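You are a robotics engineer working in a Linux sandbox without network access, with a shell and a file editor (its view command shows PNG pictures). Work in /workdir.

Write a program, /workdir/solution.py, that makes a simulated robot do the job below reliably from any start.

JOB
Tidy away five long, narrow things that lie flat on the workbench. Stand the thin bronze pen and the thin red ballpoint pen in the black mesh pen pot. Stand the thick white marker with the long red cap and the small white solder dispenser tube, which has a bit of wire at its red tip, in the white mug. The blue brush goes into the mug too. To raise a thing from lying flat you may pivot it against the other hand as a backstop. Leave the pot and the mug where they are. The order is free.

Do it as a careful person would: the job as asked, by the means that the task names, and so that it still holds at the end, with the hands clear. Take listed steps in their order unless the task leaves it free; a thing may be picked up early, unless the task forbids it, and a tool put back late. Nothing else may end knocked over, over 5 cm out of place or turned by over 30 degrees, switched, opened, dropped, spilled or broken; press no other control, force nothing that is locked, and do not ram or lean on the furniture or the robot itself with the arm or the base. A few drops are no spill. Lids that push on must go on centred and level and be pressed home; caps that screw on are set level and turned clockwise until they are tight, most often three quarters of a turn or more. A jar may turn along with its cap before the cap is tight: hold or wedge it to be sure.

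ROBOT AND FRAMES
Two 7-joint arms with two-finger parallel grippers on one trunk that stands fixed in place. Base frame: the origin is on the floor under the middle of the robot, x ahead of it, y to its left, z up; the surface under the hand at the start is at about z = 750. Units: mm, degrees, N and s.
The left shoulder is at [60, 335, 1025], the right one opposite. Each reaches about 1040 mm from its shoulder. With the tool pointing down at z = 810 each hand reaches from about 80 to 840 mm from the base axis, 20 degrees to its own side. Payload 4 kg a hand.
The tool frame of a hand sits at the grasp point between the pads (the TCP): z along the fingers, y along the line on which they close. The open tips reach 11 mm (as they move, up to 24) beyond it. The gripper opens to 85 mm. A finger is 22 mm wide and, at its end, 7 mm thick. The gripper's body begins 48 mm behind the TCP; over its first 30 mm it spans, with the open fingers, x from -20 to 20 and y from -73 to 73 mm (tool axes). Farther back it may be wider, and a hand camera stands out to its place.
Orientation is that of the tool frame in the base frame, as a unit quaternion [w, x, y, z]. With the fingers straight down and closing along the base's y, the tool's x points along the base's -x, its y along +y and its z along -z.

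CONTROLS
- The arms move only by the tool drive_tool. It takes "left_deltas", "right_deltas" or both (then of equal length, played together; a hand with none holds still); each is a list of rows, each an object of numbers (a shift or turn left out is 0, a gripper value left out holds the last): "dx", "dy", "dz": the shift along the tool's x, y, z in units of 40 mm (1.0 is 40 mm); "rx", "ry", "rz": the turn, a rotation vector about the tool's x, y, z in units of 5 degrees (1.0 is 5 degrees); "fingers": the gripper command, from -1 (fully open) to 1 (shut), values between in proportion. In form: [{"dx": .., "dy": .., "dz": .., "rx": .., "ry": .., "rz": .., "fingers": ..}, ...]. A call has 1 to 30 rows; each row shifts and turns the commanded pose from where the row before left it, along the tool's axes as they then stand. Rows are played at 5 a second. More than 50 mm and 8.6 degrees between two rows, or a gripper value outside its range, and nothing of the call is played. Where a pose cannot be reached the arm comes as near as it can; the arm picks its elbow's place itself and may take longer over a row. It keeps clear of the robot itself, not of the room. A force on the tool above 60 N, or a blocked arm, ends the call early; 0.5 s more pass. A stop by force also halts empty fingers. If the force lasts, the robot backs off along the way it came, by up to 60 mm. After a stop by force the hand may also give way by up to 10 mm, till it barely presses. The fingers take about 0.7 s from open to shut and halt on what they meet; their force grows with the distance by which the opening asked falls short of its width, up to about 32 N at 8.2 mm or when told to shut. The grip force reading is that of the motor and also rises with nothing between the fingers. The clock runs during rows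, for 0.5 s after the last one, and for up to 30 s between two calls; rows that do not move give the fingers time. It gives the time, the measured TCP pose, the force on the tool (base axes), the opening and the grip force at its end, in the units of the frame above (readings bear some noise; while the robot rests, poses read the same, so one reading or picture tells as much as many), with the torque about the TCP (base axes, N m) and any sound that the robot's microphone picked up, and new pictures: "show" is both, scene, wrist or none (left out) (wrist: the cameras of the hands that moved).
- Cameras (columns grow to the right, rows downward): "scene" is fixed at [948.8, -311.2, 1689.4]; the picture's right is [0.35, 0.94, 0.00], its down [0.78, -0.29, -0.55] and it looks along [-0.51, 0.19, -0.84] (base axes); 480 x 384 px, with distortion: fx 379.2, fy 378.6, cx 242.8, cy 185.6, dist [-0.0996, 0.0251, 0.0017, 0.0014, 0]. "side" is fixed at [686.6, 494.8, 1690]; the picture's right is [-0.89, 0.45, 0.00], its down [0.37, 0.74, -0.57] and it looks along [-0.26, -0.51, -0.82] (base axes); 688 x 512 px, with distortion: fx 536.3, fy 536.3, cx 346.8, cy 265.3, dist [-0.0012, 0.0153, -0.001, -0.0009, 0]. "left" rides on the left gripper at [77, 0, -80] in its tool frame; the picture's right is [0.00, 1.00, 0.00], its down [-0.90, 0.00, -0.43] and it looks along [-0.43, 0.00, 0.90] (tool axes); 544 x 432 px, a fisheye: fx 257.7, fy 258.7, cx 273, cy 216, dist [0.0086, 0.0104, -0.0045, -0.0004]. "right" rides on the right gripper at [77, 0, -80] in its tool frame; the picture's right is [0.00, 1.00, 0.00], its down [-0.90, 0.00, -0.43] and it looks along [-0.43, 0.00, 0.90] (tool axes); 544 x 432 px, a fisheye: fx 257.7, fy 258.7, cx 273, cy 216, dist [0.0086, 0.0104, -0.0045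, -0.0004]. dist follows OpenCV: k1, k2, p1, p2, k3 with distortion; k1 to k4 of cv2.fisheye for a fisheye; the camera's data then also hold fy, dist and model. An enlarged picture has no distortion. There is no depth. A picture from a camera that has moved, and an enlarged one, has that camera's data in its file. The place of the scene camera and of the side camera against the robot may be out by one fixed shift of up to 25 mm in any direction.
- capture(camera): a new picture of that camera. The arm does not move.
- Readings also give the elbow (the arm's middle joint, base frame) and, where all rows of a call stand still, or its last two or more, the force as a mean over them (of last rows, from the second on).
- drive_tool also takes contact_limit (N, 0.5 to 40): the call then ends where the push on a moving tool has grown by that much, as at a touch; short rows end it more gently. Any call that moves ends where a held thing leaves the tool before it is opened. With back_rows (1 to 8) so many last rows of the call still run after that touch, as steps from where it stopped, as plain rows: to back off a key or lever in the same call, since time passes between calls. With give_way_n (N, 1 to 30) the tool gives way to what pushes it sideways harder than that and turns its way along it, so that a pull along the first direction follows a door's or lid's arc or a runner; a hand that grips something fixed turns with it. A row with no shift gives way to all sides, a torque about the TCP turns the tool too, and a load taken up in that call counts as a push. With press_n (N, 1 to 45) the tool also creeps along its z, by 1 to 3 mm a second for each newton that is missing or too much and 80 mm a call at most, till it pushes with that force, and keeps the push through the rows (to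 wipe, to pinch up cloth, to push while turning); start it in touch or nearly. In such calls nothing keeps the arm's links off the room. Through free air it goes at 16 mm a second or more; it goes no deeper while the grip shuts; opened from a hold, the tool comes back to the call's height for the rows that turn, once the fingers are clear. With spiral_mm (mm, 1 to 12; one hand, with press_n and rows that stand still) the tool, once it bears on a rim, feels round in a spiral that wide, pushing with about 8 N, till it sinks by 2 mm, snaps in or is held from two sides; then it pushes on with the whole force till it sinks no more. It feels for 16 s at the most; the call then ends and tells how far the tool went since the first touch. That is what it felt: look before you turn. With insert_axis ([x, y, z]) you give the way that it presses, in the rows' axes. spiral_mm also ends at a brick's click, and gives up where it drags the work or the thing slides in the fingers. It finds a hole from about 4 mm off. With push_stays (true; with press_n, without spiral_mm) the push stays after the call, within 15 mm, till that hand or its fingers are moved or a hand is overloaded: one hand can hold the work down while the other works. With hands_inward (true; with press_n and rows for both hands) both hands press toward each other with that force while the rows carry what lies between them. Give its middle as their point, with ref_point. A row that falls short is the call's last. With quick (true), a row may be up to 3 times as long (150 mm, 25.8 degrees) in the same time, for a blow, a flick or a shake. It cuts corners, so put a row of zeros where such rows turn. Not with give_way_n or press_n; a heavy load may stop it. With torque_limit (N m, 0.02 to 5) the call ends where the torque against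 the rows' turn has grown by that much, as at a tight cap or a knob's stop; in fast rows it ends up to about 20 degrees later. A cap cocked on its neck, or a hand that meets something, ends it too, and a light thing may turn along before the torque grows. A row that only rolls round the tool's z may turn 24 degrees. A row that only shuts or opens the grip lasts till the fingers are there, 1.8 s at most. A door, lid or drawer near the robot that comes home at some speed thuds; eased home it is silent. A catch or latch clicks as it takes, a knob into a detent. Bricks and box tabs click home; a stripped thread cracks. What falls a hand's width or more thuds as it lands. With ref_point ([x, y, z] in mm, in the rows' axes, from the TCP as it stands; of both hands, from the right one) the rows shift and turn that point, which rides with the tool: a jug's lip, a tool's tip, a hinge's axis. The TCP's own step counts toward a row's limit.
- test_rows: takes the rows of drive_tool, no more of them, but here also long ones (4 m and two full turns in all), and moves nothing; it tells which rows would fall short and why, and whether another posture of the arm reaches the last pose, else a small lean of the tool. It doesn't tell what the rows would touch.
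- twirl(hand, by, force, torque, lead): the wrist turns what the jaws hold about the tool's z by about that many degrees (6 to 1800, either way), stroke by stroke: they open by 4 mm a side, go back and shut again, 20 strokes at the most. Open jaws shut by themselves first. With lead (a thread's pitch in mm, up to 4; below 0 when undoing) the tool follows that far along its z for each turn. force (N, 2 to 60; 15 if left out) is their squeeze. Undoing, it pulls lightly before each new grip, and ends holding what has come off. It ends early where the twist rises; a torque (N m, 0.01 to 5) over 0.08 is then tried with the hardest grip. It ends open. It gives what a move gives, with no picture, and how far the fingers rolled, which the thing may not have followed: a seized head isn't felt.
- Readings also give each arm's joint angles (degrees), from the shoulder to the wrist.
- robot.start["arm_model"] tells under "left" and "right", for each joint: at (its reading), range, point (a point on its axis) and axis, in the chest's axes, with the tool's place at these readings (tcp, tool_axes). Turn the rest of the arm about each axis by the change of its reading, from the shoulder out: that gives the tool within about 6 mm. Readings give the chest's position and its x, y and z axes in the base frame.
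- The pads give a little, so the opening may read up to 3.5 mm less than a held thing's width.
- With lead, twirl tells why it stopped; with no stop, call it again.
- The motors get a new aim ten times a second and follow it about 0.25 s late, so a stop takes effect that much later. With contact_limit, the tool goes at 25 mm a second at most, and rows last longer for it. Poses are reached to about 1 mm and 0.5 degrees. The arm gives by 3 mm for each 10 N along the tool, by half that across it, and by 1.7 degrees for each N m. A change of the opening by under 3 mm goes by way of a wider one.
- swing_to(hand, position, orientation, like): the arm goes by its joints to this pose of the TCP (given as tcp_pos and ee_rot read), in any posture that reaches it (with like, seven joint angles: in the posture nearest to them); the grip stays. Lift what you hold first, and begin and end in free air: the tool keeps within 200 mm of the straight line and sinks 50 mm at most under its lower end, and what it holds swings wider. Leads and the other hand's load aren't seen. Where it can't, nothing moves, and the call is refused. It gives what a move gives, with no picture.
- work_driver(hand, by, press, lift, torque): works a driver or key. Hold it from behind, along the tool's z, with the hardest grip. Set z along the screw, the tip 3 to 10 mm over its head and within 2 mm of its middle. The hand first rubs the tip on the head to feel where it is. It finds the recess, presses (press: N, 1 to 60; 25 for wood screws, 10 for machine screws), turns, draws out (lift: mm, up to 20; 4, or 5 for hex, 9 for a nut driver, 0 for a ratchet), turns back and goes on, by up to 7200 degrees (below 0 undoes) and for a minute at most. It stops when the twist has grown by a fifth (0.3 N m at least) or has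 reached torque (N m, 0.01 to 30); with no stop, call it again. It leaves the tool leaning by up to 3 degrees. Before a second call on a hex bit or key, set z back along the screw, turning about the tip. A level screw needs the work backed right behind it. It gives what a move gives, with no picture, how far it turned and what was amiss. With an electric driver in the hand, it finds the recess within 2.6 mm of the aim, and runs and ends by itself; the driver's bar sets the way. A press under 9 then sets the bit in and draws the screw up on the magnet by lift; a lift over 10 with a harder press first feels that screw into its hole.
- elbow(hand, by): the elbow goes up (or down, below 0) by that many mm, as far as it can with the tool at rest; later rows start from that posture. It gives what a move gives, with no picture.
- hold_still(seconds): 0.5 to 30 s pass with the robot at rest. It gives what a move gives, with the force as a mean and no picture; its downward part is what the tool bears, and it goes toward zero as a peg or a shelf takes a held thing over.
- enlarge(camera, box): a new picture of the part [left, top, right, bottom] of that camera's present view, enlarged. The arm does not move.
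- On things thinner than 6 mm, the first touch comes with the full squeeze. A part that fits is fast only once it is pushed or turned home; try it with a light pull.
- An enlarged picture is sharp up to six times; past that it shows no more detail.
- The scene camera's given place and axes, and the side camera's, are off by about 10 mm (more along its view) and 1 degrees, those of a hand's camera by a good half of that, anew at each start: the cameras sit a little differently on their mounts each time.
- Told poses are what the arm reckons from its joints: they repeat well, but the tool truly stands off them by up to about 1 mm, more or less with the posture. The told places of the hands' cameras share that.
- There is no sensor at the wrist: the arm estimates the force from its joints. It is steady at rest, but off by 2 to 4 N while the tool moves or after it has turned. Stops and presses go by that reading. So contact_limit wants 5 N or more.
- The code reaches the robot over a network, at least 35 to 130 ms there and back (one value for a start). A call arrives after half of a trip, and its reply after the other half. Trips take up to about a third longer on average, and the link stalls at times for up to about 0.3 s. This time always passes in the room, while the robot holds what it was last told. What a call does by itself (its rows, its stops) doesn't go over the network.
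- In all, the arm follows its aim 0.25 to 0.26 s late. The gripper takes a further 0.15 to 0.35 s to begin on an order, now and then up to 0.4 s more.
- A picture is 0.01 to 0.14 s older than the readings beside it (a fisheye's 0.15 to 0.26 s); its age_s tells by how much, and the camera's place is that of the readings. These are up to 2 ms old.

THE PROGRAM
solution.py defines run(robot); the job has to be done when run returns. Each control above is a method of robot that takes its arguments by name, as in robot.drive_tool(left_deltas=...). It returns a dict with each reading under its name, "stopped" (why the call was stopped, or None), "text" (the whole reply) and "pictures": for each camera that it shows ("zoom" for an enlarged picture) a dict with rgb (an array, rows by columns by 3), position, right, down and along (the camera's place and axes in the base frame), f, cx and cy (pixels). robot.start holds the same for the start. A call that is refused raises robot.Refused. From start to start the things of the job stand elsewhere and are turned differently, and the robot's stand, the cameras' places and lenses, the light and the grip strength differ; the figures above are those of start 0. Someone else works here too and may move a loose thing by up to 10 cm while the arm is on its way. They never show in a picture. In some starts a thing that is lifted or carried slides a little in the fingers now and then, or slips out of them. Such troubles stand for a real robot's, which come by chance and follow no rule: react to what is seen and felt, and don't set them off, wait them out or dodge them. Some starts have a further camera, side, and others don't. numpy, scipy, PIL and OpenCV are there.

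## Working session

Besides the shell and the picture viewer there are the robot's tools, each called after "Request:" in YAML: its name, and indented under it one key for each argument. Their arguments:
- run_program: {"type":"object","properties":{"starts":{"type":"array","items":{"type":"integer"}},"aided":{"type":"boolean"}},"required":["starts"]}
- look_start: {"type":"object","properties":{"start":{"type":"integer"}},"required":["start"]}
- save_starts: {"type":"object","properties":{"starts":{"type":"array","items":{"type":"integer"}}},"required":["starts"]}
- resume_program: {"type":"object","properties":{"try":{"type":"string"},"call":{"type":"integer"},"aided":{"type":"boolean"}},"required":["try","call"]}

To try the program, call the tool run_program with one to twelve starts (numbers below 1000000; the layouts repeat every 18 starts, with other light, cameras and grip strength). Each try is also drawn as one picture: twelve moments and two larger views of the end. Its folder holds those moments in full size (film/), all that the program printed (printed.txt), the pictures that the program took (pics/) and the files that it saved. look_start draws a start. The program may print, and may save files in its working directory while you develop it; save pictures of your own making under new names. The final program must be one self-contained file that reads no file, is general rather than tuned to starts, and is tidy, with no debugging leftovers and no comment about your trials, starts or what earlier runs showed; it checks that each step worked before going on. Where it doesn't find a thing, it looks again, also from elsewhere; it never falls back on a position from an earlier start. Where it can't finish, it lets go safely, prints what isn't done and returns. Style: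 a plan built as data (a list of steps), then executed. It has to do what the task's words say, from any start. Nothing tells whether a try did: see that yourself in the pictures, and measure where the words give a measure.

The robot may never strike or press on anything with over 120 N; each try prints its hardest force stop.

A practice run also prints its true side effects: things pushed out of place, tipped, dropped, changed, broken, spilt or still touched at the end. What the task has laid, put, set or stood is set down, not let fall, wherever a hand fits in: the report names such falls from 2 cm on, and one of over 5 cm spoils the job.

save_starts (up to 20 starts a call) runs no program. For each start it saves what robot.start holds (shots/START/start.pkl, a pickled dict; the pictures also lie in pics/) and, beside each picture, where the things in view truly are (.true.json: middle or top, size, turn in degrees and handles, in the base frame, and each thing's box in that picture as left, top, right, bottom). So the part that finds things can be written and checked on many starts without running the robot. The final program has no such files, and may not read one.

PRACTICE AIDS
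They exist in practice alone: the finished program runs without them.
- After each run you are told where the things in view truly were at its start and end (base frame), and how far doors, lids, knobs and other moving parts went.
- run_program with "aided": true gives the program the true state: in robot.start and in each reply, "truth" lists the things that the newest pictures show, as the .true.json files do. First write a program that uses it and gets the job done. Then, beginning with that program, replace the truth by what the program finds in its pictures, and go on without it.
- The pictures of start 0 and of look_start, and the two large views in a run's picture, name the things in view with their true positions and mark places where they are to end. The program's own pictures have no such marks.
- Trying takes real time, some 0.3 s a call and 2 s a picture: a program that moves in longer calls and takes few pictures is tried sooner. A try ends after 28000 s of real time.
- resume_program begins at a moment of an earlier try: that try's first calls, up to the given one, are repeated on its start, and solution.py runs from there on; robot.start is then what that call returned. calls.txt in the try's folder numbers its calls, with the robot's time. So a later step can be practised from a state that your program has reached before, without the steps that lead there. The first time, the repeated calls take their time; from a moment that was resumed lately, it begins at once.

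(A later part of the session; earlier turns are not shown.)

View /workdir/v/a.png

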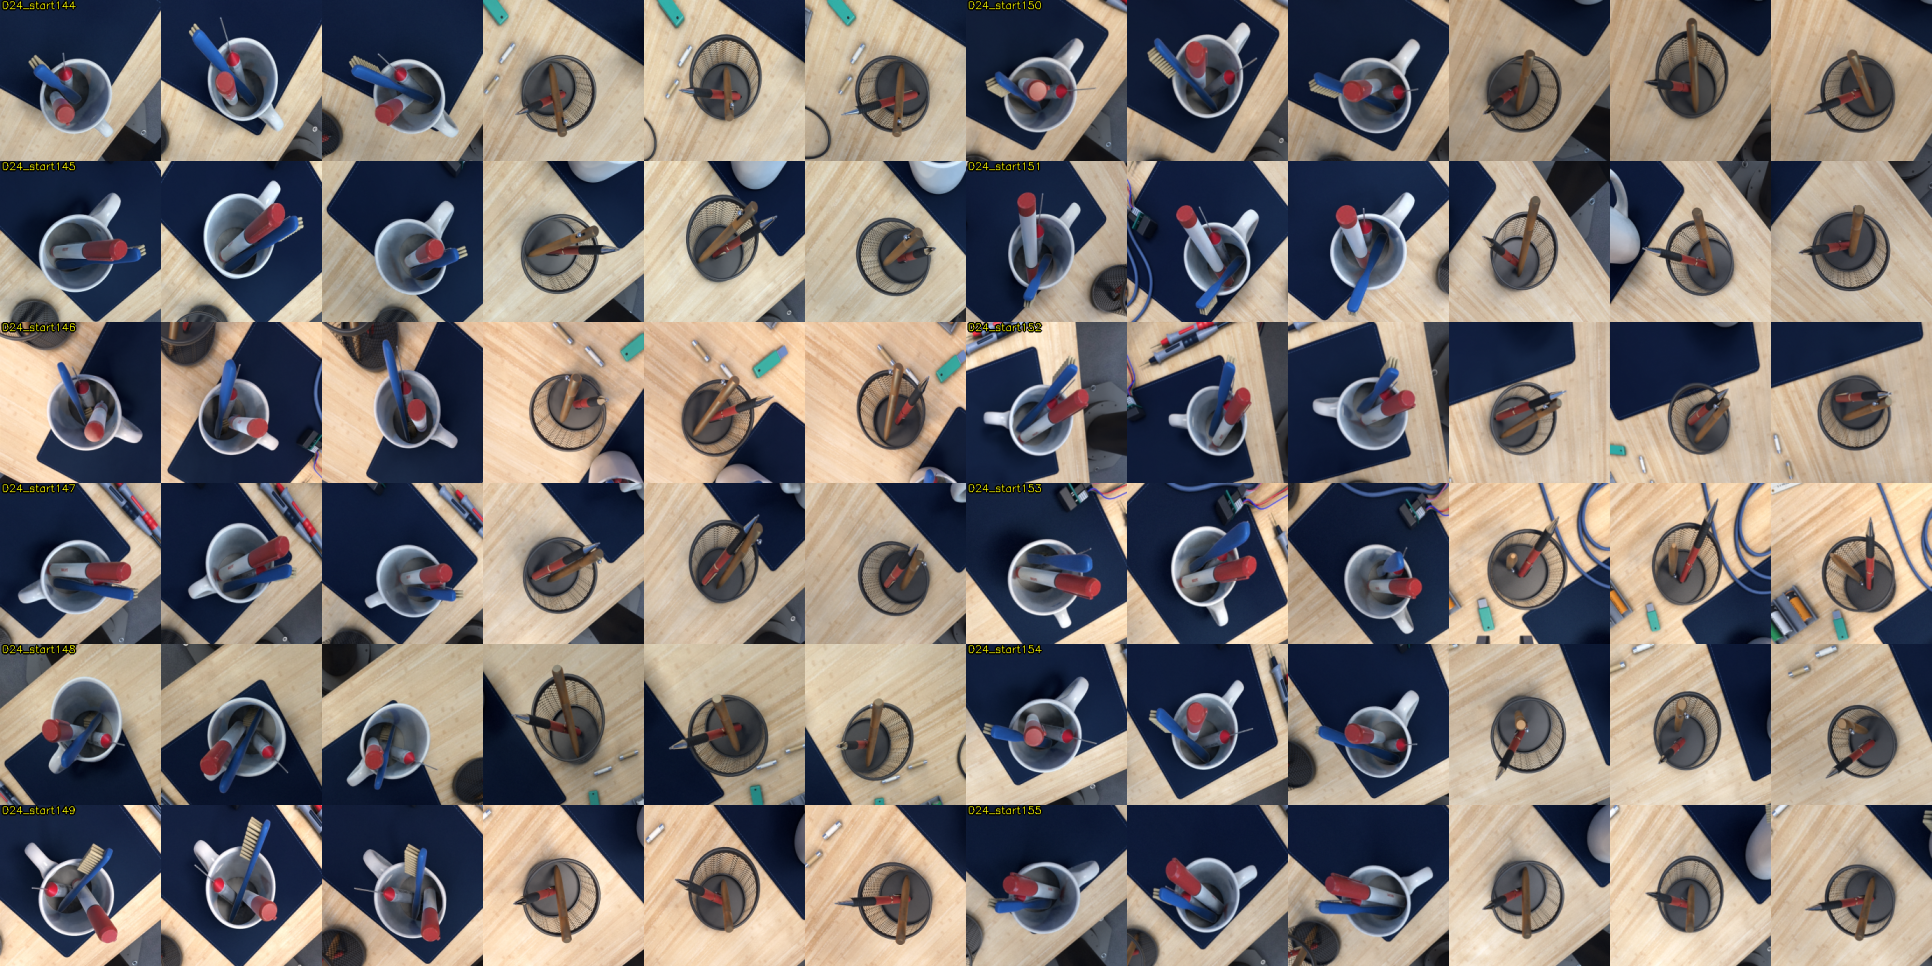

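Request:
run_program:
  starts: [156,157,158,159,160,161,162,163,164,165,166,167]

```text
start 156: the program ran to its end; ended at 612 s after 303 calls; force stops 0; side effects: none; picture: runs/025_start156/film.png
truly, at the start (base frame, mm): bronze pen middle [764.0, -430.0, 755.0], turned -43.0 degrees; pen pot middle [576.0, 51.0, 799.0], turned -38.0 degrees; pen middle [425.0, 38.0, 755.0], turned 131.0 degrees; antistatic brush middle [523.0, 446.0, 756.0], turned -117.0 degrees; mug middle [652.0, -77.0, 799.0], turned 16.0 degrees; marker pen middle [440.0, 230.0, 759.0], turned -90.0 degrees; solder wire dispenser middle [548.0, 140.0, 758.0], turned -90.0 degrees; probe needle seven middle [468.0, -491.0, 789.0], slid to -0.0 (shut 0.0, open 12.0); probe needle six middle [483.0, -495.0, 790.0], slid to -0.0 (shut 0.0, open 12.0); probe needle five middle [492.0, -494.0, 789.0], slid to -0.0 (shut 0.0, open 12.0); needle post seven middle [481.0, -454.0, 787.0], turned to 0.0 degrees (shut 0.0, open 25.0); needle post six middle [495.0, -455.0, 787.0], turned to 0.0 degrees (shut 0.0, open 25.0); test lead clip middle [536.0, -514.0, 797.0], turned 176.0 degrees; needle post five middle [509.0, -455.0, 787.0], turned to 0.0 degrees (shut 0.0, open 25.0); red test lead middle [452.0, -625.0, 759.0]; probe needle four middle [522.0, -454.0, 789.0], slid to 0.0 (shut 0.0, open 12.0)
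truly, at the end (base frame, mm): bronze pen middle [582.0, 42.0, 812.0], turned -149.0 degrees; pen pot middle [576.0, 50.0, 799.0], turned -38.0 degrees; pen middle [572.0, 30.0, 821.0], turned -103.0 degrees; antistatic brush middle [619.0, -97.0, 818.0], turned -97.0 degrees; mug middle [652.0, -77.0, 799.0], turned 16.0 degrees; marker pen middle [641.0, -89.0, 821.0], turned -92.0 degrees; solder wire dispenser middle [630.0, -104.0, 820.0], turned -177.0 degrees; probe needle seven middle [468.0, -491.0, 789.0], slid to -0.0 (shut 0.0, open 12.0); red test lead middle [452.0, -625.0, 759.0]; probe needle six middle [483.0, -495.0, 790.0], slid to -0.0 (shut 0.0, open 12.0); space key middle [315.0, -792.0, 763.0], slid to -0.0 (shut 0.0, open 2.0); probe needle five middle [492.0, -494.0, 789.0], slid to -0.0 (shut 0.0, open 12.0); altgr key middle [259.0, -800.0, 763.0], slid to -0.0 (shut 0.0, open 2.0); menu key middle [240.0, -802.0, 763.0], slid to -0.0 (shut 0.0, open 2.0); alt key middle [374.0, -784.0, 763.0], slid to -0.0 (shut 0.0, open 2.0); n key middle [304.0, -813.0, 765.0], slid to -0.0 (shut 0.0, open 2.0)
truly, parts that move: probe needle seven slides from 0 (shut) to 12 (open) mm: -0 at the start, -0 to -0 on the way, -0 at the end; probe needle six slides from 0 (shut) to 12 (open) mm: -0 at the start, -0 to -0 on the way, -0 at the end; probe needle five slides from 0 (shut) to 12 (open) mm: -0 at the start, -0 to -0 on the way, -0 at the end; needle post seven turns from 0 (shut) to 25 (open) degrees: 0 at the start, 0 to 0 on the way, 0 at the end; needle post six turns from 0 (shut) to 25 (open) degrees: 0 at the start, 0 to 0 on the way, 0 at the end; needle post five turns from 0 (shut) to 25 (open) degrees: 0 at the start, 0 to 0 on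 the way, 0 at the end; probe needle four slides from 0 (shut) to 12 (open) mm: 0 at the start, 0 to 0 on the way, 0 at the end; needle post four turns from 0 (shut) to 25 (open) degrees: 0 at the start, 0 to 0 on the way, 0 at the end
Done: the marker stands in the mug.
Done: the brush stands in the mug.
Done: the solder tube stands in the mug.
Done: the red pen stands in the pot.
Done: the bronze pen stands in the pot.

start 157: the program ran to its end; ended at 605 s after 320 calls; force stops 0; side effects: none; picture: runs/025_start157/film.png
truly, at the start (base frame, mm): bronze pen middle [713.0, -430.0, 755.0], turned -43.0 degrees; pen pot middle [534.0, 55.0, 799.0], turned -89.0 degrees; pen middle [391.0, 45.0, 755.0], turned -28.0 degrees; antistatic brush middle [563.0, 433.0, 756.0], turned -8.0 degrees; mug middle [473.0, -149.0, 799.0], turned 86.0 degrees; marker pen middle [383.0, 320.0, 759.0], turned -31.0 degrees; solder wire dispenser middle [498.0, 140.0, 758.0], turned -90.0 degrees; red hook-up wire middle [518.0, -286.0, 784.0]; blue hook-up wire middle [513.0, -284.0, 782.0]; black hook-up wire middle [520.0, -287.0, 781.0]; orange hook-up wire middle [525.0, -288.0, 778.0]; black test probe middle [460.0, -267.0, 756.0], turned -85.0 degrees; teal hook-up wire middle [528.0, -289.0, 775.0]; red test probe middle [431.0, -280.0, 756.0], turned -87.0 degrees; leather desk pad middle [524.0, -138.0, 751.0], turned -179.0 degrees; debug adapter middle [566.0, -213.0, 766.0], turned 180.0 degrees
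truly, at the end (base frame, mm): bronze pen middle [529.0, 50.0, 809.0], turned -6.0 degrees; pen pot middle [533.0, 53.0, 799.0], turned -88.0 degrees; pen middle [544.0, 52.0, 813.0], turned 42.0 degrees; antistatic brush middle [445.0, -176.0, 825.0], turned 66.0 degrees; mug middle [473.0, -149.0, 799.0], turned 86.0 degrees; marker pen middle [472.0, -177.0, 821.0], turned -127.0 degrees; solder wire dispenser middle [455.0, -182.0, 820.0], turned 156.0 degrees; probe needle seven middle [417.0, -491.0, 789.0], slid to -0.0 (shut 0.0, open 12.0); probe needle six middle [433.0, -495.0, 790.0], slid to -0.0 (shut 0.0, open 12.0); red test lead middle [402.0, -626.0, 759.0]; probe needle five middle [441.0, -494.0, 789.0], slid to -0.0 (shut 0.0, open 12.0); probe needle three middle [470.0, -506.0, 790.0], slid to 0.0 (shut 0.0, open 4.0); needle post seven middle [431.0, -454.0, 787.0], turned to 0.0 degrees (shut 0.0, open 25.0); test lead clip middle [486.0, -515.0, 797.0], turned 176.0 degrees; needle post six middle [445.0, -455.0, 787.0], turned to 0.0 degrees (shut 0.0, open 25.0); probe needle two middle [488.0, -506.0, 790.0], slid to 0.0 (shut 0.0, open 4.0)
truly, parts that move: needle post one turns from 0 (shut) to 9 (open) degrees: 0 at the start, 0 to 0 on the way, 0 at the end; ribbon cable turns from 0 (shut) to 80 (open) degrees: 0.1 at the start, 0.1 to 0.2 on the way, 0.2 at the end; ribbon cable turns from 0 (shut) to 80 (open) degrees: -0.1 at the start, -0.1 to -0.1 on the way, -0.1 at the end; ribbon cable turns from 0 (shut) to 80 (open) degrees: -0.2 at the start, -0.2 to -0.2 on the way, -0.2 at the end; ribbon cable turns from 0 (shut) to 80 (open) degrees: -0 at the start, -0 to -0 on the way, -0 at the end; ribbon cable turns from 0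 (shut) to 80 (open) degrees: -0 at the start, -0 to -0 on the way, -0 at the end; ribbon cable turns from 0 (shut) to 80 (open) degrees: 0 at the start, 0 to 0 on the way, 0 at the end; ribbon cable turns from 0 (shut) to 80 (open) degrees: 0 at the start, 0 to 0 on the way, 0 at the end
Done: the marker stands in the mug.
Done: the brush stands in the mug.
Done: the solder tube stands in the mug.
Done: the red pen stands in the pot.
Done: the bronze pen stands in the pot.

start 158: the program ran to its end; ended at 581 s after 307 calls; force stops 0; side effects: none; picture: runs/025_start158/film.png
truly, at the start (base frame, mm): bronze pen middle [663.0, -430.0, 755.0], turned -43.0 degrees; pen pot middle [526.0, 33.0, 799.0], turned 87.0 degrees; pen middle [366.0, 103.0, 755.0], turned 5.0 degrees; antistatic brush middle [427.0, 376.0, 756.0], turned -116.0 degrees; mug middle [433.0, -99.0, 799.0], turned -137.0 degrees; marker pen middle [320.0, 318.0, 759.0], turned 64.0 degrees; solder wire dispenser middle [448.0, 140.0, 758.0], turned -90.0 degrees; leather desk pad middle [474.0, -138.0, 751.0], turned -179.0 degrees; debug adapter middle [516.0, -213.0, 766.0], turned 180.0 degrees; red hook-up wire middle [468.0, -286.0, 784.0]; blue hook-up wire middle [463.0, -284.0, 782.0]; ribbon cable middle [514.0, -237.0, 766.0], turned to -0.0 degrees (shut 0.0, open 80.0); black hook-up wire middle [470.0, -287.0, 781.0]; ribbon cable middle [514.0, -254.0, 768.0], turned to 0.0 degrees (shut 0.0, open 80.0); orange hook-up wire middle [475.0, -288.0, 778.0]; teal hook-up wire middle [478.0, -289.0, 775.0]
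truly, at the end (base frame, mm): bronze pen middle [525.0, 35.0, 808.0], turned 7.0 degrees; pen pot middle [526.0, 33.0, 799.0], turned 87.0 degrees; pen middle [540.0, 52.0, 822.0], turned 57.0 degrees; antistatic brush middle [445.0, -110.0, 823.0], turned 125.0 degrees; mug middle [433.0, -99.0, 799.0], turned -137.0 degrees; marker pen middle [467.0, -78.0, 826.0], turned -121.0 degrees; solder wire dispenser middle [449.0, -87.0, 821.0], turned -39.0 degrees; probe needle seven middle [367.0, -491.0, 789.0], slid to -0.0 (shut 0.0, open 12.0); probe needle six middle [383.0, -495.0, 790.0], slid to -0.0 (shut 0.0, open 12.0); probe needle five middle [391.0, -494.0, 789.0], slid to -0.0 (shut 0.0, open 12.0); red test lead middle [352.0, -626.0, 759.0]; test lead clip middle [436.0, -515.0, 797.0], turned 176.0 degrees; probe needle three middle [420.0, -506.0, 790.0], slid to 0.0 (shut 0.0, open 4.0); needle post seven middle [381.0, -454.0, 787.0], turned to 0.0 degrees (shut 0.0, open 25.0); probe needle two middle [438.0, -506.0, 790.0], slid to 0.0 (shut 0.0, open 4.0); needle post six middle [395.0, -455.0, 787.0], turned to 0.0 degrees (shut 0.0, open 25.0)
truly, parts that move: ribbon cable turns from 0 (shut) to 80 (open) degrees: -0 at the start, -0 to -0 on the way, -0 at the end; ribbon cable turns from 0 (shut) to 80 (open) degrees: 0 at the start, 0 to 0 on the way, 0 at the end; ribbon cable turns from 0 (shut) to 80 (open) degrees: -0 at the start, -0.2 to -0 on the way, -0 at the end; ribbon cable turns from 0 (shut) to 80 (open) degrees: -0.2 at the start, -0.2 to -0.2 on the way, -0.2 at the end; ribbon cable turns from 0 (shut) to 80 (open) degrees: 0.1 at the start, 0.1 to 0.2 on the way, 0.2 at the end; ribbon cable turns from 0 (shut) to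 80 (open) degrees: -0.1 at the start, -0.1 to -0.1 on the way, -0.1 at the end; ribbon cable turns from 0 (shut) to 80 (open) degrees: -0 at the start, -0 to -0 on the way, -0 at the end; ribbon cable turns from 0 (shut) to 80 (open) degrees: 0 at the start, 0 to 0 on the way, 0 at the end
Done: the marker stands in the mug.
Done: the brush stands in the mug.
Done: the solder tube stands in the mug.
Done: the red pen stands in the pot.
Done: the bronze pen stands in the pot.

start 159: the program ran to its end; ended at 787 s after 393 calls; force stops 0; side effects: none; picture: runs/025_start159/film.png
truly, at the start (base frame, mm): bronze pen middle [764.0, -430.0, 755.0], turned -43.0 degrees; pen pot middle [769.0, -64.0, 799.0], turned 90.0 degrees; pen middle [443.0, 49.0, 755.0], turned -93.0 degrees; antistatic brush middle [425.0, 217.0, 756.0], turned -55.0 degrees; mug middle [478.0, -120.0, 799.0], turned -58.0 degrees; marker pen middle [446.0, 327.0, 759.0], turned -6.0 degrees; solder wire dispenser middle [548.0, 140.0, 758.0], turned -90.0 degrees; probe needle seven middle [468.0, -491.0, 789.0], slid to -0.0 (shut 0.0, open 12.0); probe needle six middle [483.0, -495.0, 790.0], slid to -0.0 (shut 0.0, open 12.0); probe needle five middle [492.0, -494.0, 789.0], slid to -0.0 (shut 0.0, open 12.0); needle post seven middle [481.0, -454.0, 787.0], turned to 0.0 degrees (shut 0.0, open 25.0); red test lead middle [452.0, -625.0, 759.0]; probe needle three middle [520.0, -506.0, 790.0], slid to 0.0 (shut 0.0, open 4.0); needle post six middle [495.0, -455.0, 787.0], turned to 0.0 degrees (shut 0.0, open 25.0); test lead clip middle [536.0, -514.0, 797.0], turned 176.0 degrees; needle post five middle [509.0, -455.0, 787.0], turned to 0.0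 degrees (shut 0.0, open 25.0)
truly, at the end (base frame, mm): bronze pen middle [771.0, -55.0, 809.0], turned -107.0 degrees; pen pot middle [770.0, -64.0, 799.0], turned 90.0 degrees; pen middle [782.0, -66.0, 816.0], turned 2.0 degrees; antistatic brush middle [471.0, -129.0, 818.0], turned -133.0 degrees; mug middle [478.0, -120.0, 799.0], turned -58.0 degrees; marker pen middle [459.0, -106.0, 820.0], turned -142.0 degrees; solder wire dispenser middle [457.0, -124.0, 820.0], turned 172.0 degrees; probe needle seven middle [468.0, -491.0, 789.0], slid to -0.0 (shut 0.0, open 12.0); red test lead middle [452.0, -625.0, 759.0]; probe needle six middle [483.0, -495.0, 790.0], slid to -0.0 (shut 0.0, open 12.0); space key middle [315.0, -792.0, 763.0], slid to -0.0 (shut 0.0, open 2.0); probe needle five middle [492.0, -494.0, 789.0], slid to -0.0 (shut 0.0, open 12.0); altgr key middle [259.0, -800.0, 763.0], slid to -0.0 (shut 0.0, open 2.0); menu key middle [240.0, -802.0, 763.0], slid to -0.0 (shut 0.0, open 2.0); alt key middle [374.0, -784.0, 763.0], slid to -0.0 (shut 0.0, open 2.0); n key middle [304.0, -813.0, 765.0], slid to -0.0 (shut 0.0, open 2.0)
truly, parts that move: probe needle seven slides from 0 (shut) to 12 (open) mm: -0 at the start, -0 to -0 on the way, -0 at the end; probe needle six slides from 0 (shut) to 12 (open) mm: -0 at the start, -0 to -0 on the way, -0 at the end; probe needle five slides from 0 (shut) to 12 (open) mm: -0 at the start, -0 to -0 on the way, -0 at the end; needle post seven turns from 0 (shut) to 25 (open) degrees: 0 at the start, 0 to 0 on the way, 0 at the end; probe needle three slides from 0 (shut) to 4 (open) mm: 0 at the start, 0 to 0 on the way, 0 at the end; needle post six turns from 0 (shut) to 25 (open) degrees: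 0 at the start, 0 to 0 on the way, 0 at the end; needle post five turns from 0 (shut) to 25 (open) degrees: 0 at the start, 0 to 0 on the way, 0 at the end; probe needle four slides from 0 (shut) to 12 (open) mm: 0 at the start, 0 to 0 on the way, 0 at the end
Trying again: the bronze pen is not in the fingers
Done: the marker stands in the mug.
Done: the brush stands in the mug.
Done: the solder tube stands in the mug.
Done: the red pen stands in the pot.
Done: the bronze pen stands in the pot.

start 160: the program ran to its end; ended at 1046 s after 546 calls; force stops 0; side effects: none; picture: runs/025_start160/film.png
truly, at the start (base frame, mm): bronze pen middle [713.0, -430.0, 755.0], turned -43.0 degrees; pen pot middle [563.0, 40.0, 799.0], turned 78.0 degrees; pen middle [375.0, 60.0, 755.0], turned -90.0 degrees; antistatic brush middle [546.0, 321.0, 756.0], turned 156.0 degrees; mug middle [435.0, -132.0, 799.0], turned -54.0 degrees; marker pen middle [351.0, 219.0, 759.0], turned -108.0 degrees; solder wire dispenser middle [498.0, 140.0, 758.0], turned -90.0 degrees; leather desk pad middle [524.0, -138.0, 751.0], turned -179.0 degrees
truly, at the end (base frame, mm): bronze pen middle [561.0, 44.0, 809.0], turned -75.0 degrees; pen pot middle [561.0, 41.0, 799.0], turned 79.0 degrees; pen middle [572.0, 57.0, 820.0], turned 54.0 degrees; antistatic brush middle [439.0, -131.0, 817.0], turned -28.0 degrees; mug middle [435.0, -132.0, 799.0], turned -54.0 degrees; marker pen middle [421.0, -138.0, 826.0], turned -87.0 degrees; solder wire dispenser middle [448.0, -120.0, 820.0], turned 97.0 degrees; probe needle seven middle [417.0, -491.0, 789.0], slid to -0.0 (shut 0.0, open 12.0); probe needle six middle [433.0, -495.0, 790.0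], slid to -0.0 (shut 0.0, open 12.0); red test lead middle [402.0, -626.0, 759.0]; probe needle five middle [441.0, -494.0, 789.0], slid to -0.0 (shut 0.0, open 12.0); probe needle three middle [470.0, -506.0, 790.0], slid to 0.0 (shut 0.0, open 4.0); needle post seven middle [431.0, -454.0, 787.0], turned to 0.0 degrees (shut 0.0, open 25.0); test lead clip middle [486.0, -515.0, 797.0], turned 176.0 degrees; needle post six middle [445.0, -455.0, 787.0], turned to 0.0 degrees (shut 0.0, open 25.0); probe needle two middle [488.0, -506.0, 790.0], slid to 0.0 (shut 0.0, open 4.0)
truly, parts that move: ribbon cable turns from 0 (shut) to 80 (open) degrees: 0.1 at the start, 0.1 to 0.2 on the way, 0.2 at the end; needle post one turns from 0 (shut) to 9 (open) degrees: 0 at the start, 0 to 0 on the way, 0 at the end; ribbon cable turns from 0 (shut) to 80 (open) degrees: -0.1 at the start, -0.1 to -0.1 on the way, -0.1 at the end; ribbon cable turns from 0 (shut) to 80 (open) degrees: -0.2 at the start, -0.2 to -0.2 on the way, -0.2 at the end; ribbon cable turns from 0 (shut) to 80 (open) degrees: -0 at the start, -0 to -0 on the way, -0 at the end; ribbon cable turns from 0 (shut) to 80 (open) degrees: -0 at the start, -0 to -0 on the way, -0 at the end; ribbon cable turns from 0 (shut) to 80 (open) degrees: 0 at the start, 0 to 0 on the way, 0 at the end; ribbon cable turns from 0 (shut) to 80 (open) degrees: 0 at the start, 0 to 0 on the way, 0 at the end
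Trying again: the solder tube is not in the fingers
Trying again: the solder tube is not in the fingers
Trying again: the red pen is not in the fingers
Trying again: the left hand did not get there: stopped in row 7 (left hand): the held thing left the tool; the commanded pose is now the measured one
Done: the marker stands in the mug.
Done: the brush stands in the mug.
Done: the solder tube stands in the mug.
Done: the red pen stands in the pot.
Done: the bronze pen stands in the pot.

start 161: the program ran to its end; ended at 633 s after 322 calls; force stops 0; side effects: none; picture: runs/025_start161/film.png
truly, at the start (base frame, mm): bronze pen middle [713.0, -480.0, 755.0], turned -43.0 degrees; pen pot middle [555.0, 4.0, 799.0], turned 133.0 degrees; pen middle [402.0, 20.0, 755.0], turned -12.0 degrees; antistatic brush middle [570.0, 402.0, 756.0], turned -110.0 degrees; mug middle [445.0, -121.0, 799.0], turned -8.0 degrees; marker pen middle [383.0, 253.0, 759.0], turned -3.0 degrees; solder wire dispenser middle [498.0, 90.0, 758.0], turned -90.0 degrees; leather desk pad middle [524.0, -188.0, 751.0], turned -179.0 degrees
truly, at the end (base frame, mm): bronze pen middle [554.0, -9.0, 814.0], turned -32.0 degrees; pen pot middle [555.0, 3.0, 799.0], turned 133.0 degrees; pen middle [538.0, -10.0, 821.0], turned -135.0 degrees; antistatic brush middle [449.0, -116.0, 818.0], turned 50.0 degrees; mug middle [445.0, -121.0, 799.0], turned -8.0 degrees; marker pen middle [418.0, -116.0, 820.0], turned -166.0 degrees; solder wire dispenser middle [409.0, -133.0, 819.0], turned 158.0 degrees; probe needle seven middle [417.0, -541.0, 789.0], slid to -0.0 (shut 0.0, open 12.0); probe needle six middle [433.0, -545.0, 790.0], slid to -0.0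 (shut 0.0, open 12.0); probe needle five middle [441.0, -544.0, 789.0], slid to -0.0 (shut 0.0, open 12.0); needle post seven middle [431.0, -504.0, 787.0], turned to 0.0 degrees (shut 0.0, open 25.0); needle post six middle [445.0, -505.0, 787.0], turned to 0.0 degrees (shut 0.0, open 25.0); probe needle three middle [470.0, -556.0, 790.0], slid to 0.0 (shut 0.0, open 4.0); test lead clip middle [486.0, -565.0, 797.0], turned 176.0 degrees; red test lead middle [402.0, -676.0, 759.0]; needle post five middle [459.0, -506.0, 787.0], turned to 0.0 degrees (shut 0.0, open 25.0)
truly, parts that move: ribbon cable turns from 0 (shut) to 80 (open) degrees: 0 at the start, -0.2 to 0 on the way, 0 at the end; ribbon cable turns from 0 (shut) to 80 (open) degrees: 0.1 at the start, 0.1 to 0.2 on the way, 0.2 at the end; ribbon cable turns from 0 (shut) to 80 (open) degrees: -0.1 at the start, -0.1 to -0.1 on the way, -0.1 at the end; ribbon cable turns from 0 (shut) to 80 (open) degrees: -0 at the start, -0 to -0 on the way, -0 at the end; ribbon cable turns from 0 (shut) to 80 (open) degrees: -0.2 at the start, -0.2 to -0.2 on the way, -0.2 at the end; ribbon cable turns from 0 (shut) to 80 (open) degrees: 0 at the start, 0 to 0 on the way, -0 at the end; ribbon cable turns from 0 (shut) to 80 (open) degrees: -0 at the start, -0 to -0 on the way, 0 at the end; ribbon cable turns from 0 (shut) to 80 (open) degrees: 0 at the start, 0 to 0 on the way, 0 at the end
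Done: the marker stands in the mug.
Done: the brush stands in the mug.
Done: the solder tube stands in the mug.
Done: the red pen stands in the pot.
Done: the bronze pen stands in the pot.

start 162: the program ran to its end; ended at 918 s after 458 calls; force stops 0; side effects: none; picture: runs/025_start162/film.png
truly, at the start (base frame, mm): bronze pen middle [663.0, -430.0, 755.0], turned -43.0 degrees; pen pot middle [517.0, 60.0, 799.0], turned 142.0 degrees; pen middle [330.0, 65.0, 755.0], turned 161.0 degrees; antistatic brush middle [360.0, 183.0, 756.0], turned -1.0 degrees; mug middle [379.0, -79.0, 799.0], turned 167.0 degrees; marker pen middle [350.0, 340.0, 759.0], turned -63.0 degrees; solder wire dispenser middle [448.0, 140.0, 758.0], turned -90.0 degrees; leather desk pad middle [474.0, -138.0, 751.0], turned -179.0 degrees; debug adapter middle [516.0, -213.0, 766.0], turned 180.0 degrees; ribbon cable middle [514.0, -237.0, 766.0], turned to -0.0 degrees (shut 0.0, open 80.0); red hook-up wire middle [468.0, -286.0, 784.0]; blue hook-up wire middle [463.0, -284.0, 782.0]; black hook-up wire middle [470.0, -287.0, 781.0]; ribbon cable middle [514.0, -254.0, 768.0], turned to 0.0 degrees (shut 0.0, open 80.0); orange hook-up wire middle [475.0, -288.0, 778.0]; teal hook-up wire middle [478.0, -289.0, 775.0]
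truly, at the end (base frame, mm): bronze pen middle [509.0, 59.0, 809.0], turned -108.0 degrees; pen pot middle [517.0, 60.0, 799.0], turned 142.0 degrees; pen middle [517.0, 70.0, 813.0], turned 36.0 degrees; antistatic brush middle [387.0, -77.0, 829.0], turned -116.0 degrees; mug middle [379.0, -79.0, 799.0], turned 167.0 degrees; marker pen middle [377.0, -99.0, 827.0], turned -118.0 degrees; solder wire dispenser middle [417.0, -73.0, 819.0], turned 56.0 degrees; probe needle seven middle [367.0, -491.0, 789.0], slid to -0.0 (shut 0.0, open 12.0); probe needle six middle [383.0, -495.0, 790.0], slid to -0.0 (shut 0.0, open 12.0); probe needle five middle [391.0, -494.0, 789.0], slid to -0.0 (shut 0.0, open 12.0); red test lead middle [352.0, -626.0, 759.0]; test lead clip middle [436.0, -515.0, 797.0], turned 176.0 degrees; probe needle three middle [420.0, -506.0, 790.0], slid to 0.0 (shut 0.0, open 4.0); needle post seven middle [381.0, -454.0, 787.0], turned to 0.0 degrees (shut 0.0, open 25.0); probe needle two middle [438.0, -506.0, 790.0], slid to 0.0 (shut 0.0, open 4.0); needle post six middle [395.0, -455.0, 787.0], turned to 0.0 degrees (shut 0.0, open 25.0)
truly, parts that move: ribbon cable turns from 0 (shut) to 80 (open) degrees: -0 at the start, -0 to -0 on the way, -0 at the end; ribbon cable turns from 0 (shut) to 80 (open) degrees: 0 at the start, 0 to 0 on the way, 0 at the end; ribbon cable turns from 0 (shut) to 80 (open) degrees: -0 at the start, -0.2 to -0 on the way, -0.2 at the end; ribbon cable turns from 0 (shut) to 80 (open) degrees: -0.2 at the start, -0.2 to -0.2 on the way, -0.2 at the end; ribbon cable turns from 0 (shut) to 80 (open) degrees: 0.1 at the start, 0.1 to 0.2 on the way, 0.2 at the end; ribbon cable turns from 0 (shut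) to 80 (open) degrees: -0.1 at the start, -0.1 to -0.1 on the way, -0.1 at the end; ribbon cable turns from 0 (shut) to 80 (open) degrees: -0 at the start, -0 to -0 on the way, -0 at the end; ribbon cable turns from 0 (shut) to 80 (open) degrees: 0 at the start, 0 to 0 on the way, 0 at the end
Trying again: the solder tube is not where it was
Trying again: the red pen is not in the fingers
Done: the marker stands in the mug.
Done: the brush stands in the mug.
Done: the solder tube stands in the mug.
Done: the red pen stands in the pot.
Done: the bronze pen stands in the pot.

start 163: the program ran to its end; ended at 625 s after 319 calls; force stops 0; side effects: none; picture: runs/025_start163/film.png
truly, at the start (base frame, mm): bronze pen middle [713.0, -480.0, 755.0], turned -43.0 degrees; pen pot middle [463.0, -15.0, 799.0], turned 64.0 degrees; pen middle [351.0, -26.0, 755.0], turned 89.0 degrees; antistatic brush middle [479.0, 235.0, 756.0], turned -111.0 degrees; mug middle [517.0, -156.0, 799.0], turned -80.0 degrees; marker pen middle [377.0, 200.0, 759.0], turned -57.0 degrees; solder wire dispenser middle [498.0, 90.0, 758.0], turned -90.0 degrees; red hook-up wire middle [518.0, -336.0, 784.0]; blue hook-up wire middle [513.0, -334.0, 782.0]; black hook-up wire middle [520.0, -337.0, 781.0]; orange hook-up wire middle [525.0, -338.0, 778.0]; black test probe middle [460.0, -317.0, 756.0], turned -85.0 degrees; red test probe middle [431.0, -330.0, 756.0], turned -87.0 degrees; teal hook-up wire middle [528.0, -339.0, 775.0]; leather desk pad middle [524.0, -188.0, 751.0], turned -179.0 degrees; debug adapter middle [566.0, -263.0, 766.0], turned 180.0 degrees
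truly, at the end (base frame, mm): bronze pen middle [484.0, -15.0, 819.0], turned 76.0 degrees; pen pot middle [463.0, -15.0, 799.0], turned 64.0 degrees; pen middle [453.0, -32.0, 820.0], turned -116.0 degrees; antistatic brush middle [529.0, -121.0, 818.0], turned 6.0 degrees; mug middle [517.0, -156.0, 799.0], turned -80.0 degrees; marker pen middle [517.0, -149.0, 821.0], turned -118.0 degrees; solder wire dispenser middle [502.0, -155.0, 818.0], turned 168.0 degrees; probe needle seven middle [417.0, -541.0, 789.0], slid to -0.0 (shut 0.0, open 12.0); probe needle six middle [433.0, -545.0, 790.0], slid to -0.0 (shut 0.0, open 12.0); probe needle five middle [441.0, -544.0, 789.0], slid to -0.0 (shut 0.0, open 12.0); needle post seven middle [431.0, -504.0, 787.0], turned to 0.0 degrees (shut 0.0, open 25.0); needle post six middle [445.0, -505.0, 787.0], turned to 0.0 degrees (shut 0.0, open 25.0); probe needle three middle [470.0, -556.0, 790.0], slid to 0.0 (shut 0.0, open 4.0); test lead clip middle [486.0, -565.0, 797.0], turned 176.0 degrees; red test lead middle [402.0, -676.0, 759.0]; needle post five middle [459.0, -506.0, 787.0], turned to 0.0 degrees (shut 0.0, open 25.0)
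truly, parts that move: ribbon cable turns from 0 (shut) to 80 (open) degrees: 0.1 at the start, 0.1 to 0.2 on the way, 0.2 at the end; ribbon cable turns from 0 (shut) to 80 (open) degrees: -0.1 at the start, -0.1 to -0.1 on the way, -0.1 at the end; ribbon cable turns from 0 (shut) to 80 (open) degrees: -0 at the start, -0 to -0 on the way, -0 at the end; ribbon cable turns from 0 (shut) to 80 (open) degrees: -0.2 at the start, -0.2 to -0.2 on the way, -0.2 at the end; ribbon cable turns from 0 (shut) to 80 (open) degrees: 0 at the start, 0 to 0 on the way, 0 at the end; ribbon cable turns from 0 (shut) to 80 (open) degrees: -0 at the start, -0 to -0 on the way, -0 at the end; ribbon cable turns from 0 (shut) to 80 (open) degrees: 0 at the start, 0 to 0 on the way, 0 at the end; probe needle seven slides from 0 (shut) to 12 (open) mm: -0 at the start, -0 to -0 on the way, -0 at the end
Done: the marker stands in the mug.
Done: the brush stands in the mug.
Done: the solder tube stands in the mug.
Done: the red pen stands in the pot.
Done: the bronze pen stands in the pot.

start 164: the program ran to its end; ended at 661 s after 347 calls; force stops 0; side effects: none; picture: runs/025_start164/film.png
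truly, at the start (base frame, mm): bronze pen middle [713.0, -430.0, 755.0], turned -43.0 degrees; pen pot middle [576.0, 39.0, 799.0], turned 7.0 degrees; pen middle [355.0, 73.0, 755.0], turned -78.0 degrees; antistatic brush middle [565.0, 235.0, 756.0], turned -46.0 degrees; mug middle [519.0, -89.0, 799.0], turned -85.0 degrees; marker pen middle [429.0, 255.0, 759.0], turned 125.0 degrees; solder wire dispenser middle [498.0, 140.0, 758.0], turned -90.0 degrees; leather desk pad middle [524.0, -138.0, 751.0], turned -179.0 degrees; red hook-up wire middle [518.0, -286.0, 784.0]; blue hook-up wire middle [513.0, -284.0, 782.0]; black hook-up wire middle [520.0, -287.0, 781.0]; debug adapter middle [566.0, -213.0, 766.0], turned 180.0 degrees; orange hook-up wire middle [525.0, -288.0, 778.0]; black test probe middle [460.0, -267.0, 756.0], turned -85.0 degrees; teal hook-up wire middle [528.0, -289.0, 775.0]; ribbon cable middle [564.0, -254.0, 768.0], turned to 0.0 degrees (shut 0.0, open 80.0)
truly, at the end (base frame, mm): bronze pen middle [572.0, 30.0, 810.0], turned 37.0 degrees; pen pot middle [577.0, 38.0, 799.0], turned 7.0 degrees; pen middle [583.0, 33.0, 812.0], turned -57.0 degrees; antistatic brush middle [513.0, -71.0, 826.0], turned 55.0 degrees; mug middle [519.0, -89.0, 799.0], turned -85.0 degrees; marker pen middle [507.0, -95.0, 827.0], turned 90.0 degrees; solder wire dispenser middle [533.0, -87.0, 820.0], turned -111.0 degrees; probe needle seven middle [417.0, -491.0, 789.0], slid to -0.0 (shut 0.0, open 12.0); probe needle six middle [433.0, -495.0, 790.0], slid to -0.0 (shut 0.0, open 12.0); red test lead middle [402.0, -626.0, 759.0]; probe needle five middle [441.0, -494.0, 789.0], slid to -0.0 (shut 0.0, open 12.0); probe needle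 three middle [470.0, -506.0, 790.0], slid to 0.0 (shut 0.0, open 4.0); needle post seven middle [431.0, -454.0, 787.0], turned to 0.0 degrees (shut 0.0, open 25.0); test lead clip middle [486.0, -515.0, 797.0], turned 176.0 degrees; needle post six middle [445.0, -455.0, 787.0], turned to 0.0 degrees (shut 0.0, open 25.0); probe needle two middle [488.0, -506.0, 790.0], slid to 0.0 (shut 0.0, open 4.0)
truly, parts that move: ribbon cable turns from 0 (shut) to 80 (open) degrees: 0 at the start, -0.2 to 0 on the way, 0 at the end; ribbon cable turns from 0 (shut) to 80 (open) degrees: 0.1 at the start, 0.1 to 0.2 on the way, 0.2 at the end; ribbon cable turns from 0 (shut) to 80 (open) degrees: -0.1 at the start, -0.1 to -0.1 on the way, -0.1 at the end; needle post one turns from 0 (shut) to 9 (open) degrees: 0 at the start, 0 to 0 on the way, 0 at the end; ribbon cable turns from 0 (shut) to 80 (open) degrees: -0.2 at the start, -0.2 to -0.2 on the way, -0.2 at the end; ribbon cable turns from 0 (shut) to 80 (open) degrees: -0 at the start, -0 to -0 on the way, -0 at the end; ribbon cable turns from 0 (shut) to 80 (open) degrees: -0 at the start, -0 to -0 on the way, 0 at the end; ribbon cable turns from 0 (shut) to 80 (open) degrees: 0 at the start, 0 to 0 on the way, 0 at the end
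Done: the marker stands in the mug.
Done: the brush stands in the mug.
Done: the solder tube stands in the mug.
Done: the red pen stands in the pot.
Done: the bronze pen stands in the pot.

start 165: the program ran to its end; ended at 592 s after 303 calls; force stops 0; side effects: none; picture: runs/025_start165/film.png
truly, at the start (base frame, mm): bronze pen middle [664.0, -430.0, 755.0], turned -43.0 degrees; pen pot middle [395.0, 29.0, 799.0], turned 103.0 degrees; pen middle [325.0, 60.0, 755.0], turned -90.0 degrees; antistatic brush middle [504.0, 235.0, 756.0], turned 72.0 degrees; mug middle [393.0, -139.0, 799.0], turned 67.0 degrees; marker pen middle [320.0, 290.0, 759.0], turned -47.0 degrees; solder wire dispenser middle [448.0, 140.0, 758.0], turned -90.0 degrees; leather desk pad middle [475.0, -138.0, 751.0], turned -179.0 degrees; blue hook-up wire middle [463.0, -283.0, 782.0]; red hook-up wire middle [468.0, -286.0, 784.0]; black hook-up wire middle [470.0, -286.0, 781.0]; debug adapter middle [516.0, -212.0, 766.0], turned -180.0 degrees; black test probe middle [410.0, -267.0, 756.0], turned -85.0 degrees; orange hook-up wire middle [475.0, -288.0, 778.0]; red test probe middle [381.0, -280.0, 756.0], turned -87.0 degrees; ribbon cable middle [514.0, -237.0, 766.0], turned to -0.0 degrees (shut 0.0, open 80.0)
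truly, at the end (base frame, mm): bronze pen middle [406.0, 11.0, 819.0], turned -5.0 degrees; pen pot middle [395.0, 29.0, 799.0], turned 103.0 degrees; pen middle [380.0, 15.0, 820.0], turned -132.0 degrees; antistatic brush middle [407.0, -162.0, 818.0], turned 24.0 degrees; mug middle [393.0, -139.0, 799.0], turned 67.0 degrees; marker pen middle [405.0, -139.0, 826.0], turned -132.0 degrees; solder wire dispenser middle [386.0, -154.0, 822.0], turned 170.0 degrees; probe needle seven middle [368.0, -491.0, 789.0], slid to -0.0 (shut 0.0, open 12.0); probe needle six middle [383.0, -495.0, 790.0], slid to -0.0 (shut 0.0, open 12.0); probe needle five middle [392.0, -494.0, 789.0], slid to -0.0 (shut 0.0, open 12.0); red test lead middle [352.0, -625.0, 759.0]; test lead clip middle [436.0, -514.0, 797.0], turned 176.0 degrees; probe needle three middle [420.0, -506.0, 790.0], slid to 0.0 (shut 0.0, open 4.0); needle post seven middle [381.0, -454.0, 787.0], turned to 0.0 degrees (shut 0.0, open 25.0); needle post six middle [395.0, -455.0, 787.0], turned to 0.0 degrees (shut 0.0, open 25.0); needle post five middle [409.0, -455.0, 787.0], turned to 0.0 degrees (shut 0.0, open 25.0)
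truly, parts that move: ribbon cable turns from 0 (shut) to 80 (open) degrees: -0 at the start, -0.2 to -0 on the way, 0 at the end; ribbon cable turns from 0 (shut) to 80 (open) degrees: -0.2 at the start, -0.2 to -0.2 on the way, -0.2 at the end; ribbon cable turns from 0 (shut) to 80 (open) degrees: 0.1 at the start, 0.1 to 0.2 on the way, 0.2 at the end; ribbon cable turns from 0 (shut) to 80 (open) degrees: -0.1 at the start, -0.1 to -0.1 on the way, -0.1 at the end; ribbon cable turns from 0 (shut) to 80 (open) degrees: -0 at the start, -0 to -0 on the way, -0 at the end; ribbon cable turns from 0 (shut) to 80 (open) degrees: -0 at the start, -0 to -0 on the way, 0 at the end; ribbon cable turns from 0 (shut) to 80 (open) degrees: 0 at the start, 0 to 0 on the way, 0 at the end; ribbon cable turns from 0 (shut) to 80 (open) degrees: 0 at the start, 0 to 0 on the way, 0 at the end
Done: the marker stands in the mug.
Done: the brush stands in the mug.
Done: the solder tube stands in the mug.
Done: the red pen stands in the pot.
Done: the bronze pen stands in the pot.

start 166: the program ran to its end; ended at 697 s after 349 calls; force stops 0; side effects: none; picture: runs/025_start166/film.png
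truly, at the start (base frame, mm): bronze pen middle [663.0, -430.0, 755.0], turned -43.0 degrees; pen pot middle [526.0, 33.0, 799.0], turned 6.0 degrees; pen middle [286.0, 2.0, 755.0], turned 88.0 degrees; antistatic brush middle [463.0, 351.0, 756.0], turned 148.0 degrees; mug middle [392.0, -104.0, 799.0], turned -77.0 degrees; marker pen middle [339.0, 167.0, 759.0], turned 97.0 degrees; solder wire dispenser middle [448.0, 140.0, 758.0], turned -90.0 degrees; red hook-up wire middle [468.0, -286.0, 784.0]; blue hook-up wire middle [463.0, -284.0, 782.0]; black hook-up wire middle [470.0, -287.0, 781.0]; orange hook-up wire middle [475.0, -288.0, 778.0]; debug adapter middle [516.0, -213.0, 766.0], turned 180.0 degrees; teal hook-up wire middle [478.0, -289.0, 775.0]; ribbon cable middle [514.0, -237.0, 766.0], turned to -0.0 degrees (shut 0.0, open 80.0); leather desk pad middle [474.0, -138.0, 751.0], turned -179.0 degrees; ribbon cable middle [514.0, -254.0, 768.0], turned to 0.0 degrees (shut 0.0, open 80.0)
truly, at the end (base frame, mm): bronze pen middle [528.0, 24.0, 810.0], turned 38.0 degrees; pen pot middle [527.0, 31.0, 799.0], turned 6.0 degrees; pen middle [548.0, 43.0, 822.0], turned 44.0 degrees; antistatic brush middle [375.0, -75.0, 830.0], turned -138.0 degrees; mug middle [392.0, -103.0, 799.0], turned -78.0 degrees; marker pen middle [392.0, -98.0, 822.0], turned -66.0 degrees; solder wire dispenser middle [410.0, -79.0, 820.0], turned -26.0 degrees; probe needle seven middle [367.0, -491.0, 789.0], slid to -0.0 (shut 0.0, open 12.0); probe needle six middle [383.0, -495.0, 790.0], slid to -0.0 (shut 0.0, open 12.0); probe needle five middle [391.0, -494.0, 789.0], slid to -0.0 (shut 0.0, open 12.0); red test lead middle [352.0, -626.0,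 759.0]; test lead clip middle [436.0, -515.0, 797.0], turned 176.0 degrees; probe needle three middle [420.0, -506.0, 790.0], slid to 0.0 (shut 0.0, open 4.0); needle post seven middle [381.0, -454.0, 787.0], turned to 0.0 degrees (shut 0.0, open 25.0); probe needle two middle [438.0, -506.0, 790.0], slid to 0.0 (shut 0.0, open 4.0); needle post six middle [395.0, -455.0, 787.0], turned to 0.0 degrees (shut 0.0, open 25.0)
truly, parts that move: ribbon cable turns from 0 (shut) to 80 (open) degrees: -0 at the start, -0 to -0 on the way, 0 at the end; ribbon cable turns from 0 (shut) to 80 (open) degrees: 0 at the start, 0 to 0 on the way, 0 at the end; ribbon cable turns from 0 (shut) to 80 (open) degrees: -0 at the start, -0 to -0 on the way, 0 at the end; ribbon cable turns from 0 (shut) to 80 (open) degrees: -0.2 at the start, -0.2 to -0.2 on the way, -0.2 at the end; ribbon cable turns from 0 (shut) to 80 (open) degrees: 0.1 at the start, 0.1 to 0.2 on the way, 0.2 at the end; ribbon cable turns from 0 (shut) to 80 (open) degrees: -0.1 at the start, -0.1 to -0.1 on the way, -0.1 at the end; ribbon cable turns from 0 (shut) to 80 (open) degrees: -0 at the start, -0 to -0 on the way, -0 at the end; ribbon cable turns from 0 (shut) to 80 (open) degrees: 0 at the start, 0 to 0 on the way, -0 at the end
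Trying again: the solder tube is not where it was
Done: the marker stands in the mug.
Done: the brush stands in the mug.
Done: the solder tube stands in the mug.
Done: the red pen stands in the pot.
Done: the bronze pen stands in the pot.

start 167: the program ran to its end; ended at 1322 s after 622 calls; force stops 0; side effects: none; picture: runs/025_start167/film.png
truly, at the start (base frame, mm): bronze pen middle [713.0, -430.0, 755.0], turned -43.0 degrees; pen pot middle [512.0, 45.0, 799.0], turned 70.0 degrees; pen middle [381.0, 18.0, 755.0], turned -33.0 degrees; antistatic brush middle [533.0, 269.0, 756.0], turned -4.0 degrees; mug middle [488.0, -119.0, 799.0], turned -1.0 degrees; marker pen middle [387.0, 300.0, 759.0], turned -79.0 degrees; solder wire dispenser middle [498.0, 140.0, 758.0], turned -90.0 degrees; red hook-up wire middle [518.0, -286.0, 784.0]; blue hook-up wire middle [513.0, -284.0, 782.0]; black hook-up wire middle [520.0, -287.0, 781.0]; orange hook-up wire middle [525.0, -288.0, 778.0]; leather desk pad middle [524.0, -138.0, 751.0], turned -179.0 degrees; teal hook-up wire middle [528.0, -289.0, 775.0]; black test probe middle [460.0, -267.0, 756.0], turned -85.0 degrees; debug adapter middle [566.0, -213.0, 766.0], turned 180.0 degrees; ribbon cable middle [564.0, -237.0, 766.0], turned to -0.0 degrees (shut 0.0, open 80.0)
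truly, at the end (base frame, mm): bronze pen middle [513.0, 49.0, 809.0], turned 51.0 degrees; pen pot middle [512.0, 46.0, 799.0], turned 70.0 degrees; pen middle [501.0, 47.0, 813.0], turned 113.0 degrees; antistatic brush middle [450.0, -116.0, 853.0], turned 10.0 degrees; mug middle [488.0, -119.0, 799.0], turned -1.0 degrees; marker pen middle [460.0, -119.0, 820.0], turned 144.0 degrees; solder wire dispenser middle [493.0, -117.0, 819.0], turned -61.0 degrees; probe needle seven middle [417.0, -491.0, 789.0], slid to -0.0 (shut 0.0, open 12.0); probe needle six middle [433.0, -495.0, 790.0], slid to -0.0 (shut 0.0, open 12.0); red test lead middle [402.0, -626.0, 759.0]; probe needle five middle [441.0, -494.0, 789.0], slid to -0.0 (shut 0.0, open 12.0); probe needle three middle [470.0, -506.0, 790.0], slid to 0.0 (shut 0.0, open 4.0); needle post seven middle [431.0, -454.0, 787.0], turned to 0.0 degrees (shut 0.0, open 25.0); test lead clip middle [486.0, -515.0, 797.0], turned 176.0 degrees; needle post six middle [445.0, -455.0, 787.0], turned to 0.0 degrees (shut 0.0, open 25.0); probe needle two middle [488.0, -506.0, 790.0], slid to 0.0 (shut 0.0, open 4.0)
truly, parts that move: ribbon cable turns from 0 (shut) to 80 (open) degrees: -0 at the start, -0.2 to 0.1 on the way, 0.1 at the end; needle point one turns from 0 (shut) to -6 (open) degrees: 0.2 at the start, 0.2 to 0.2 on the way, 0.2 at the end; needle point two turns from 0 (shut) to -6 (open) degrees: 0.2 at the start, 0.2 to 0.2 on the way, 0.2 at the end; needle post one turns from 0 (shut) to 9 (open) degrees: 0 at the start, 0 to 0 on the way, 0 at the end; ribbon cable turns from 0 (shut) to 80 (open) degrees: 0.1 at the start, 0.1 to 0.2 on the way, 0.2 at the end; ribbon cable turns from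 0 (shut) to 80 (open) degrees: -0.1 at the start, -0.2 to -0.1 on the way, -0.2 at the end; ribbon cable turns from 0 (shut) to 80 (open) degrees: -0.2 at the start, -0.2 to -0.2 on the way, -0.2 at the end; ribbon cable turns from 0 (shut) to 80 (open) degrees: -0 at the start, -0 to 0.1 on the way, 0.1 at the end
Trying again: the brush is not in the fingers
Trying again: the left hand did not get there: stopped in row 7 (left hand): the held thing left the tool; the commanded pose is now the measured one
Trying again: there is no way into the mug for the brush
Trying again: the red pen is not where it was
Trying again: the red pen is not in the fingers
Done: the marker stands in the mug.
Done: the brush stands in the mug.
Done: the solder tube stands in the mug.
Done: the red pen stands in the pot.
Done: the bronze pen stands in the pot.
```

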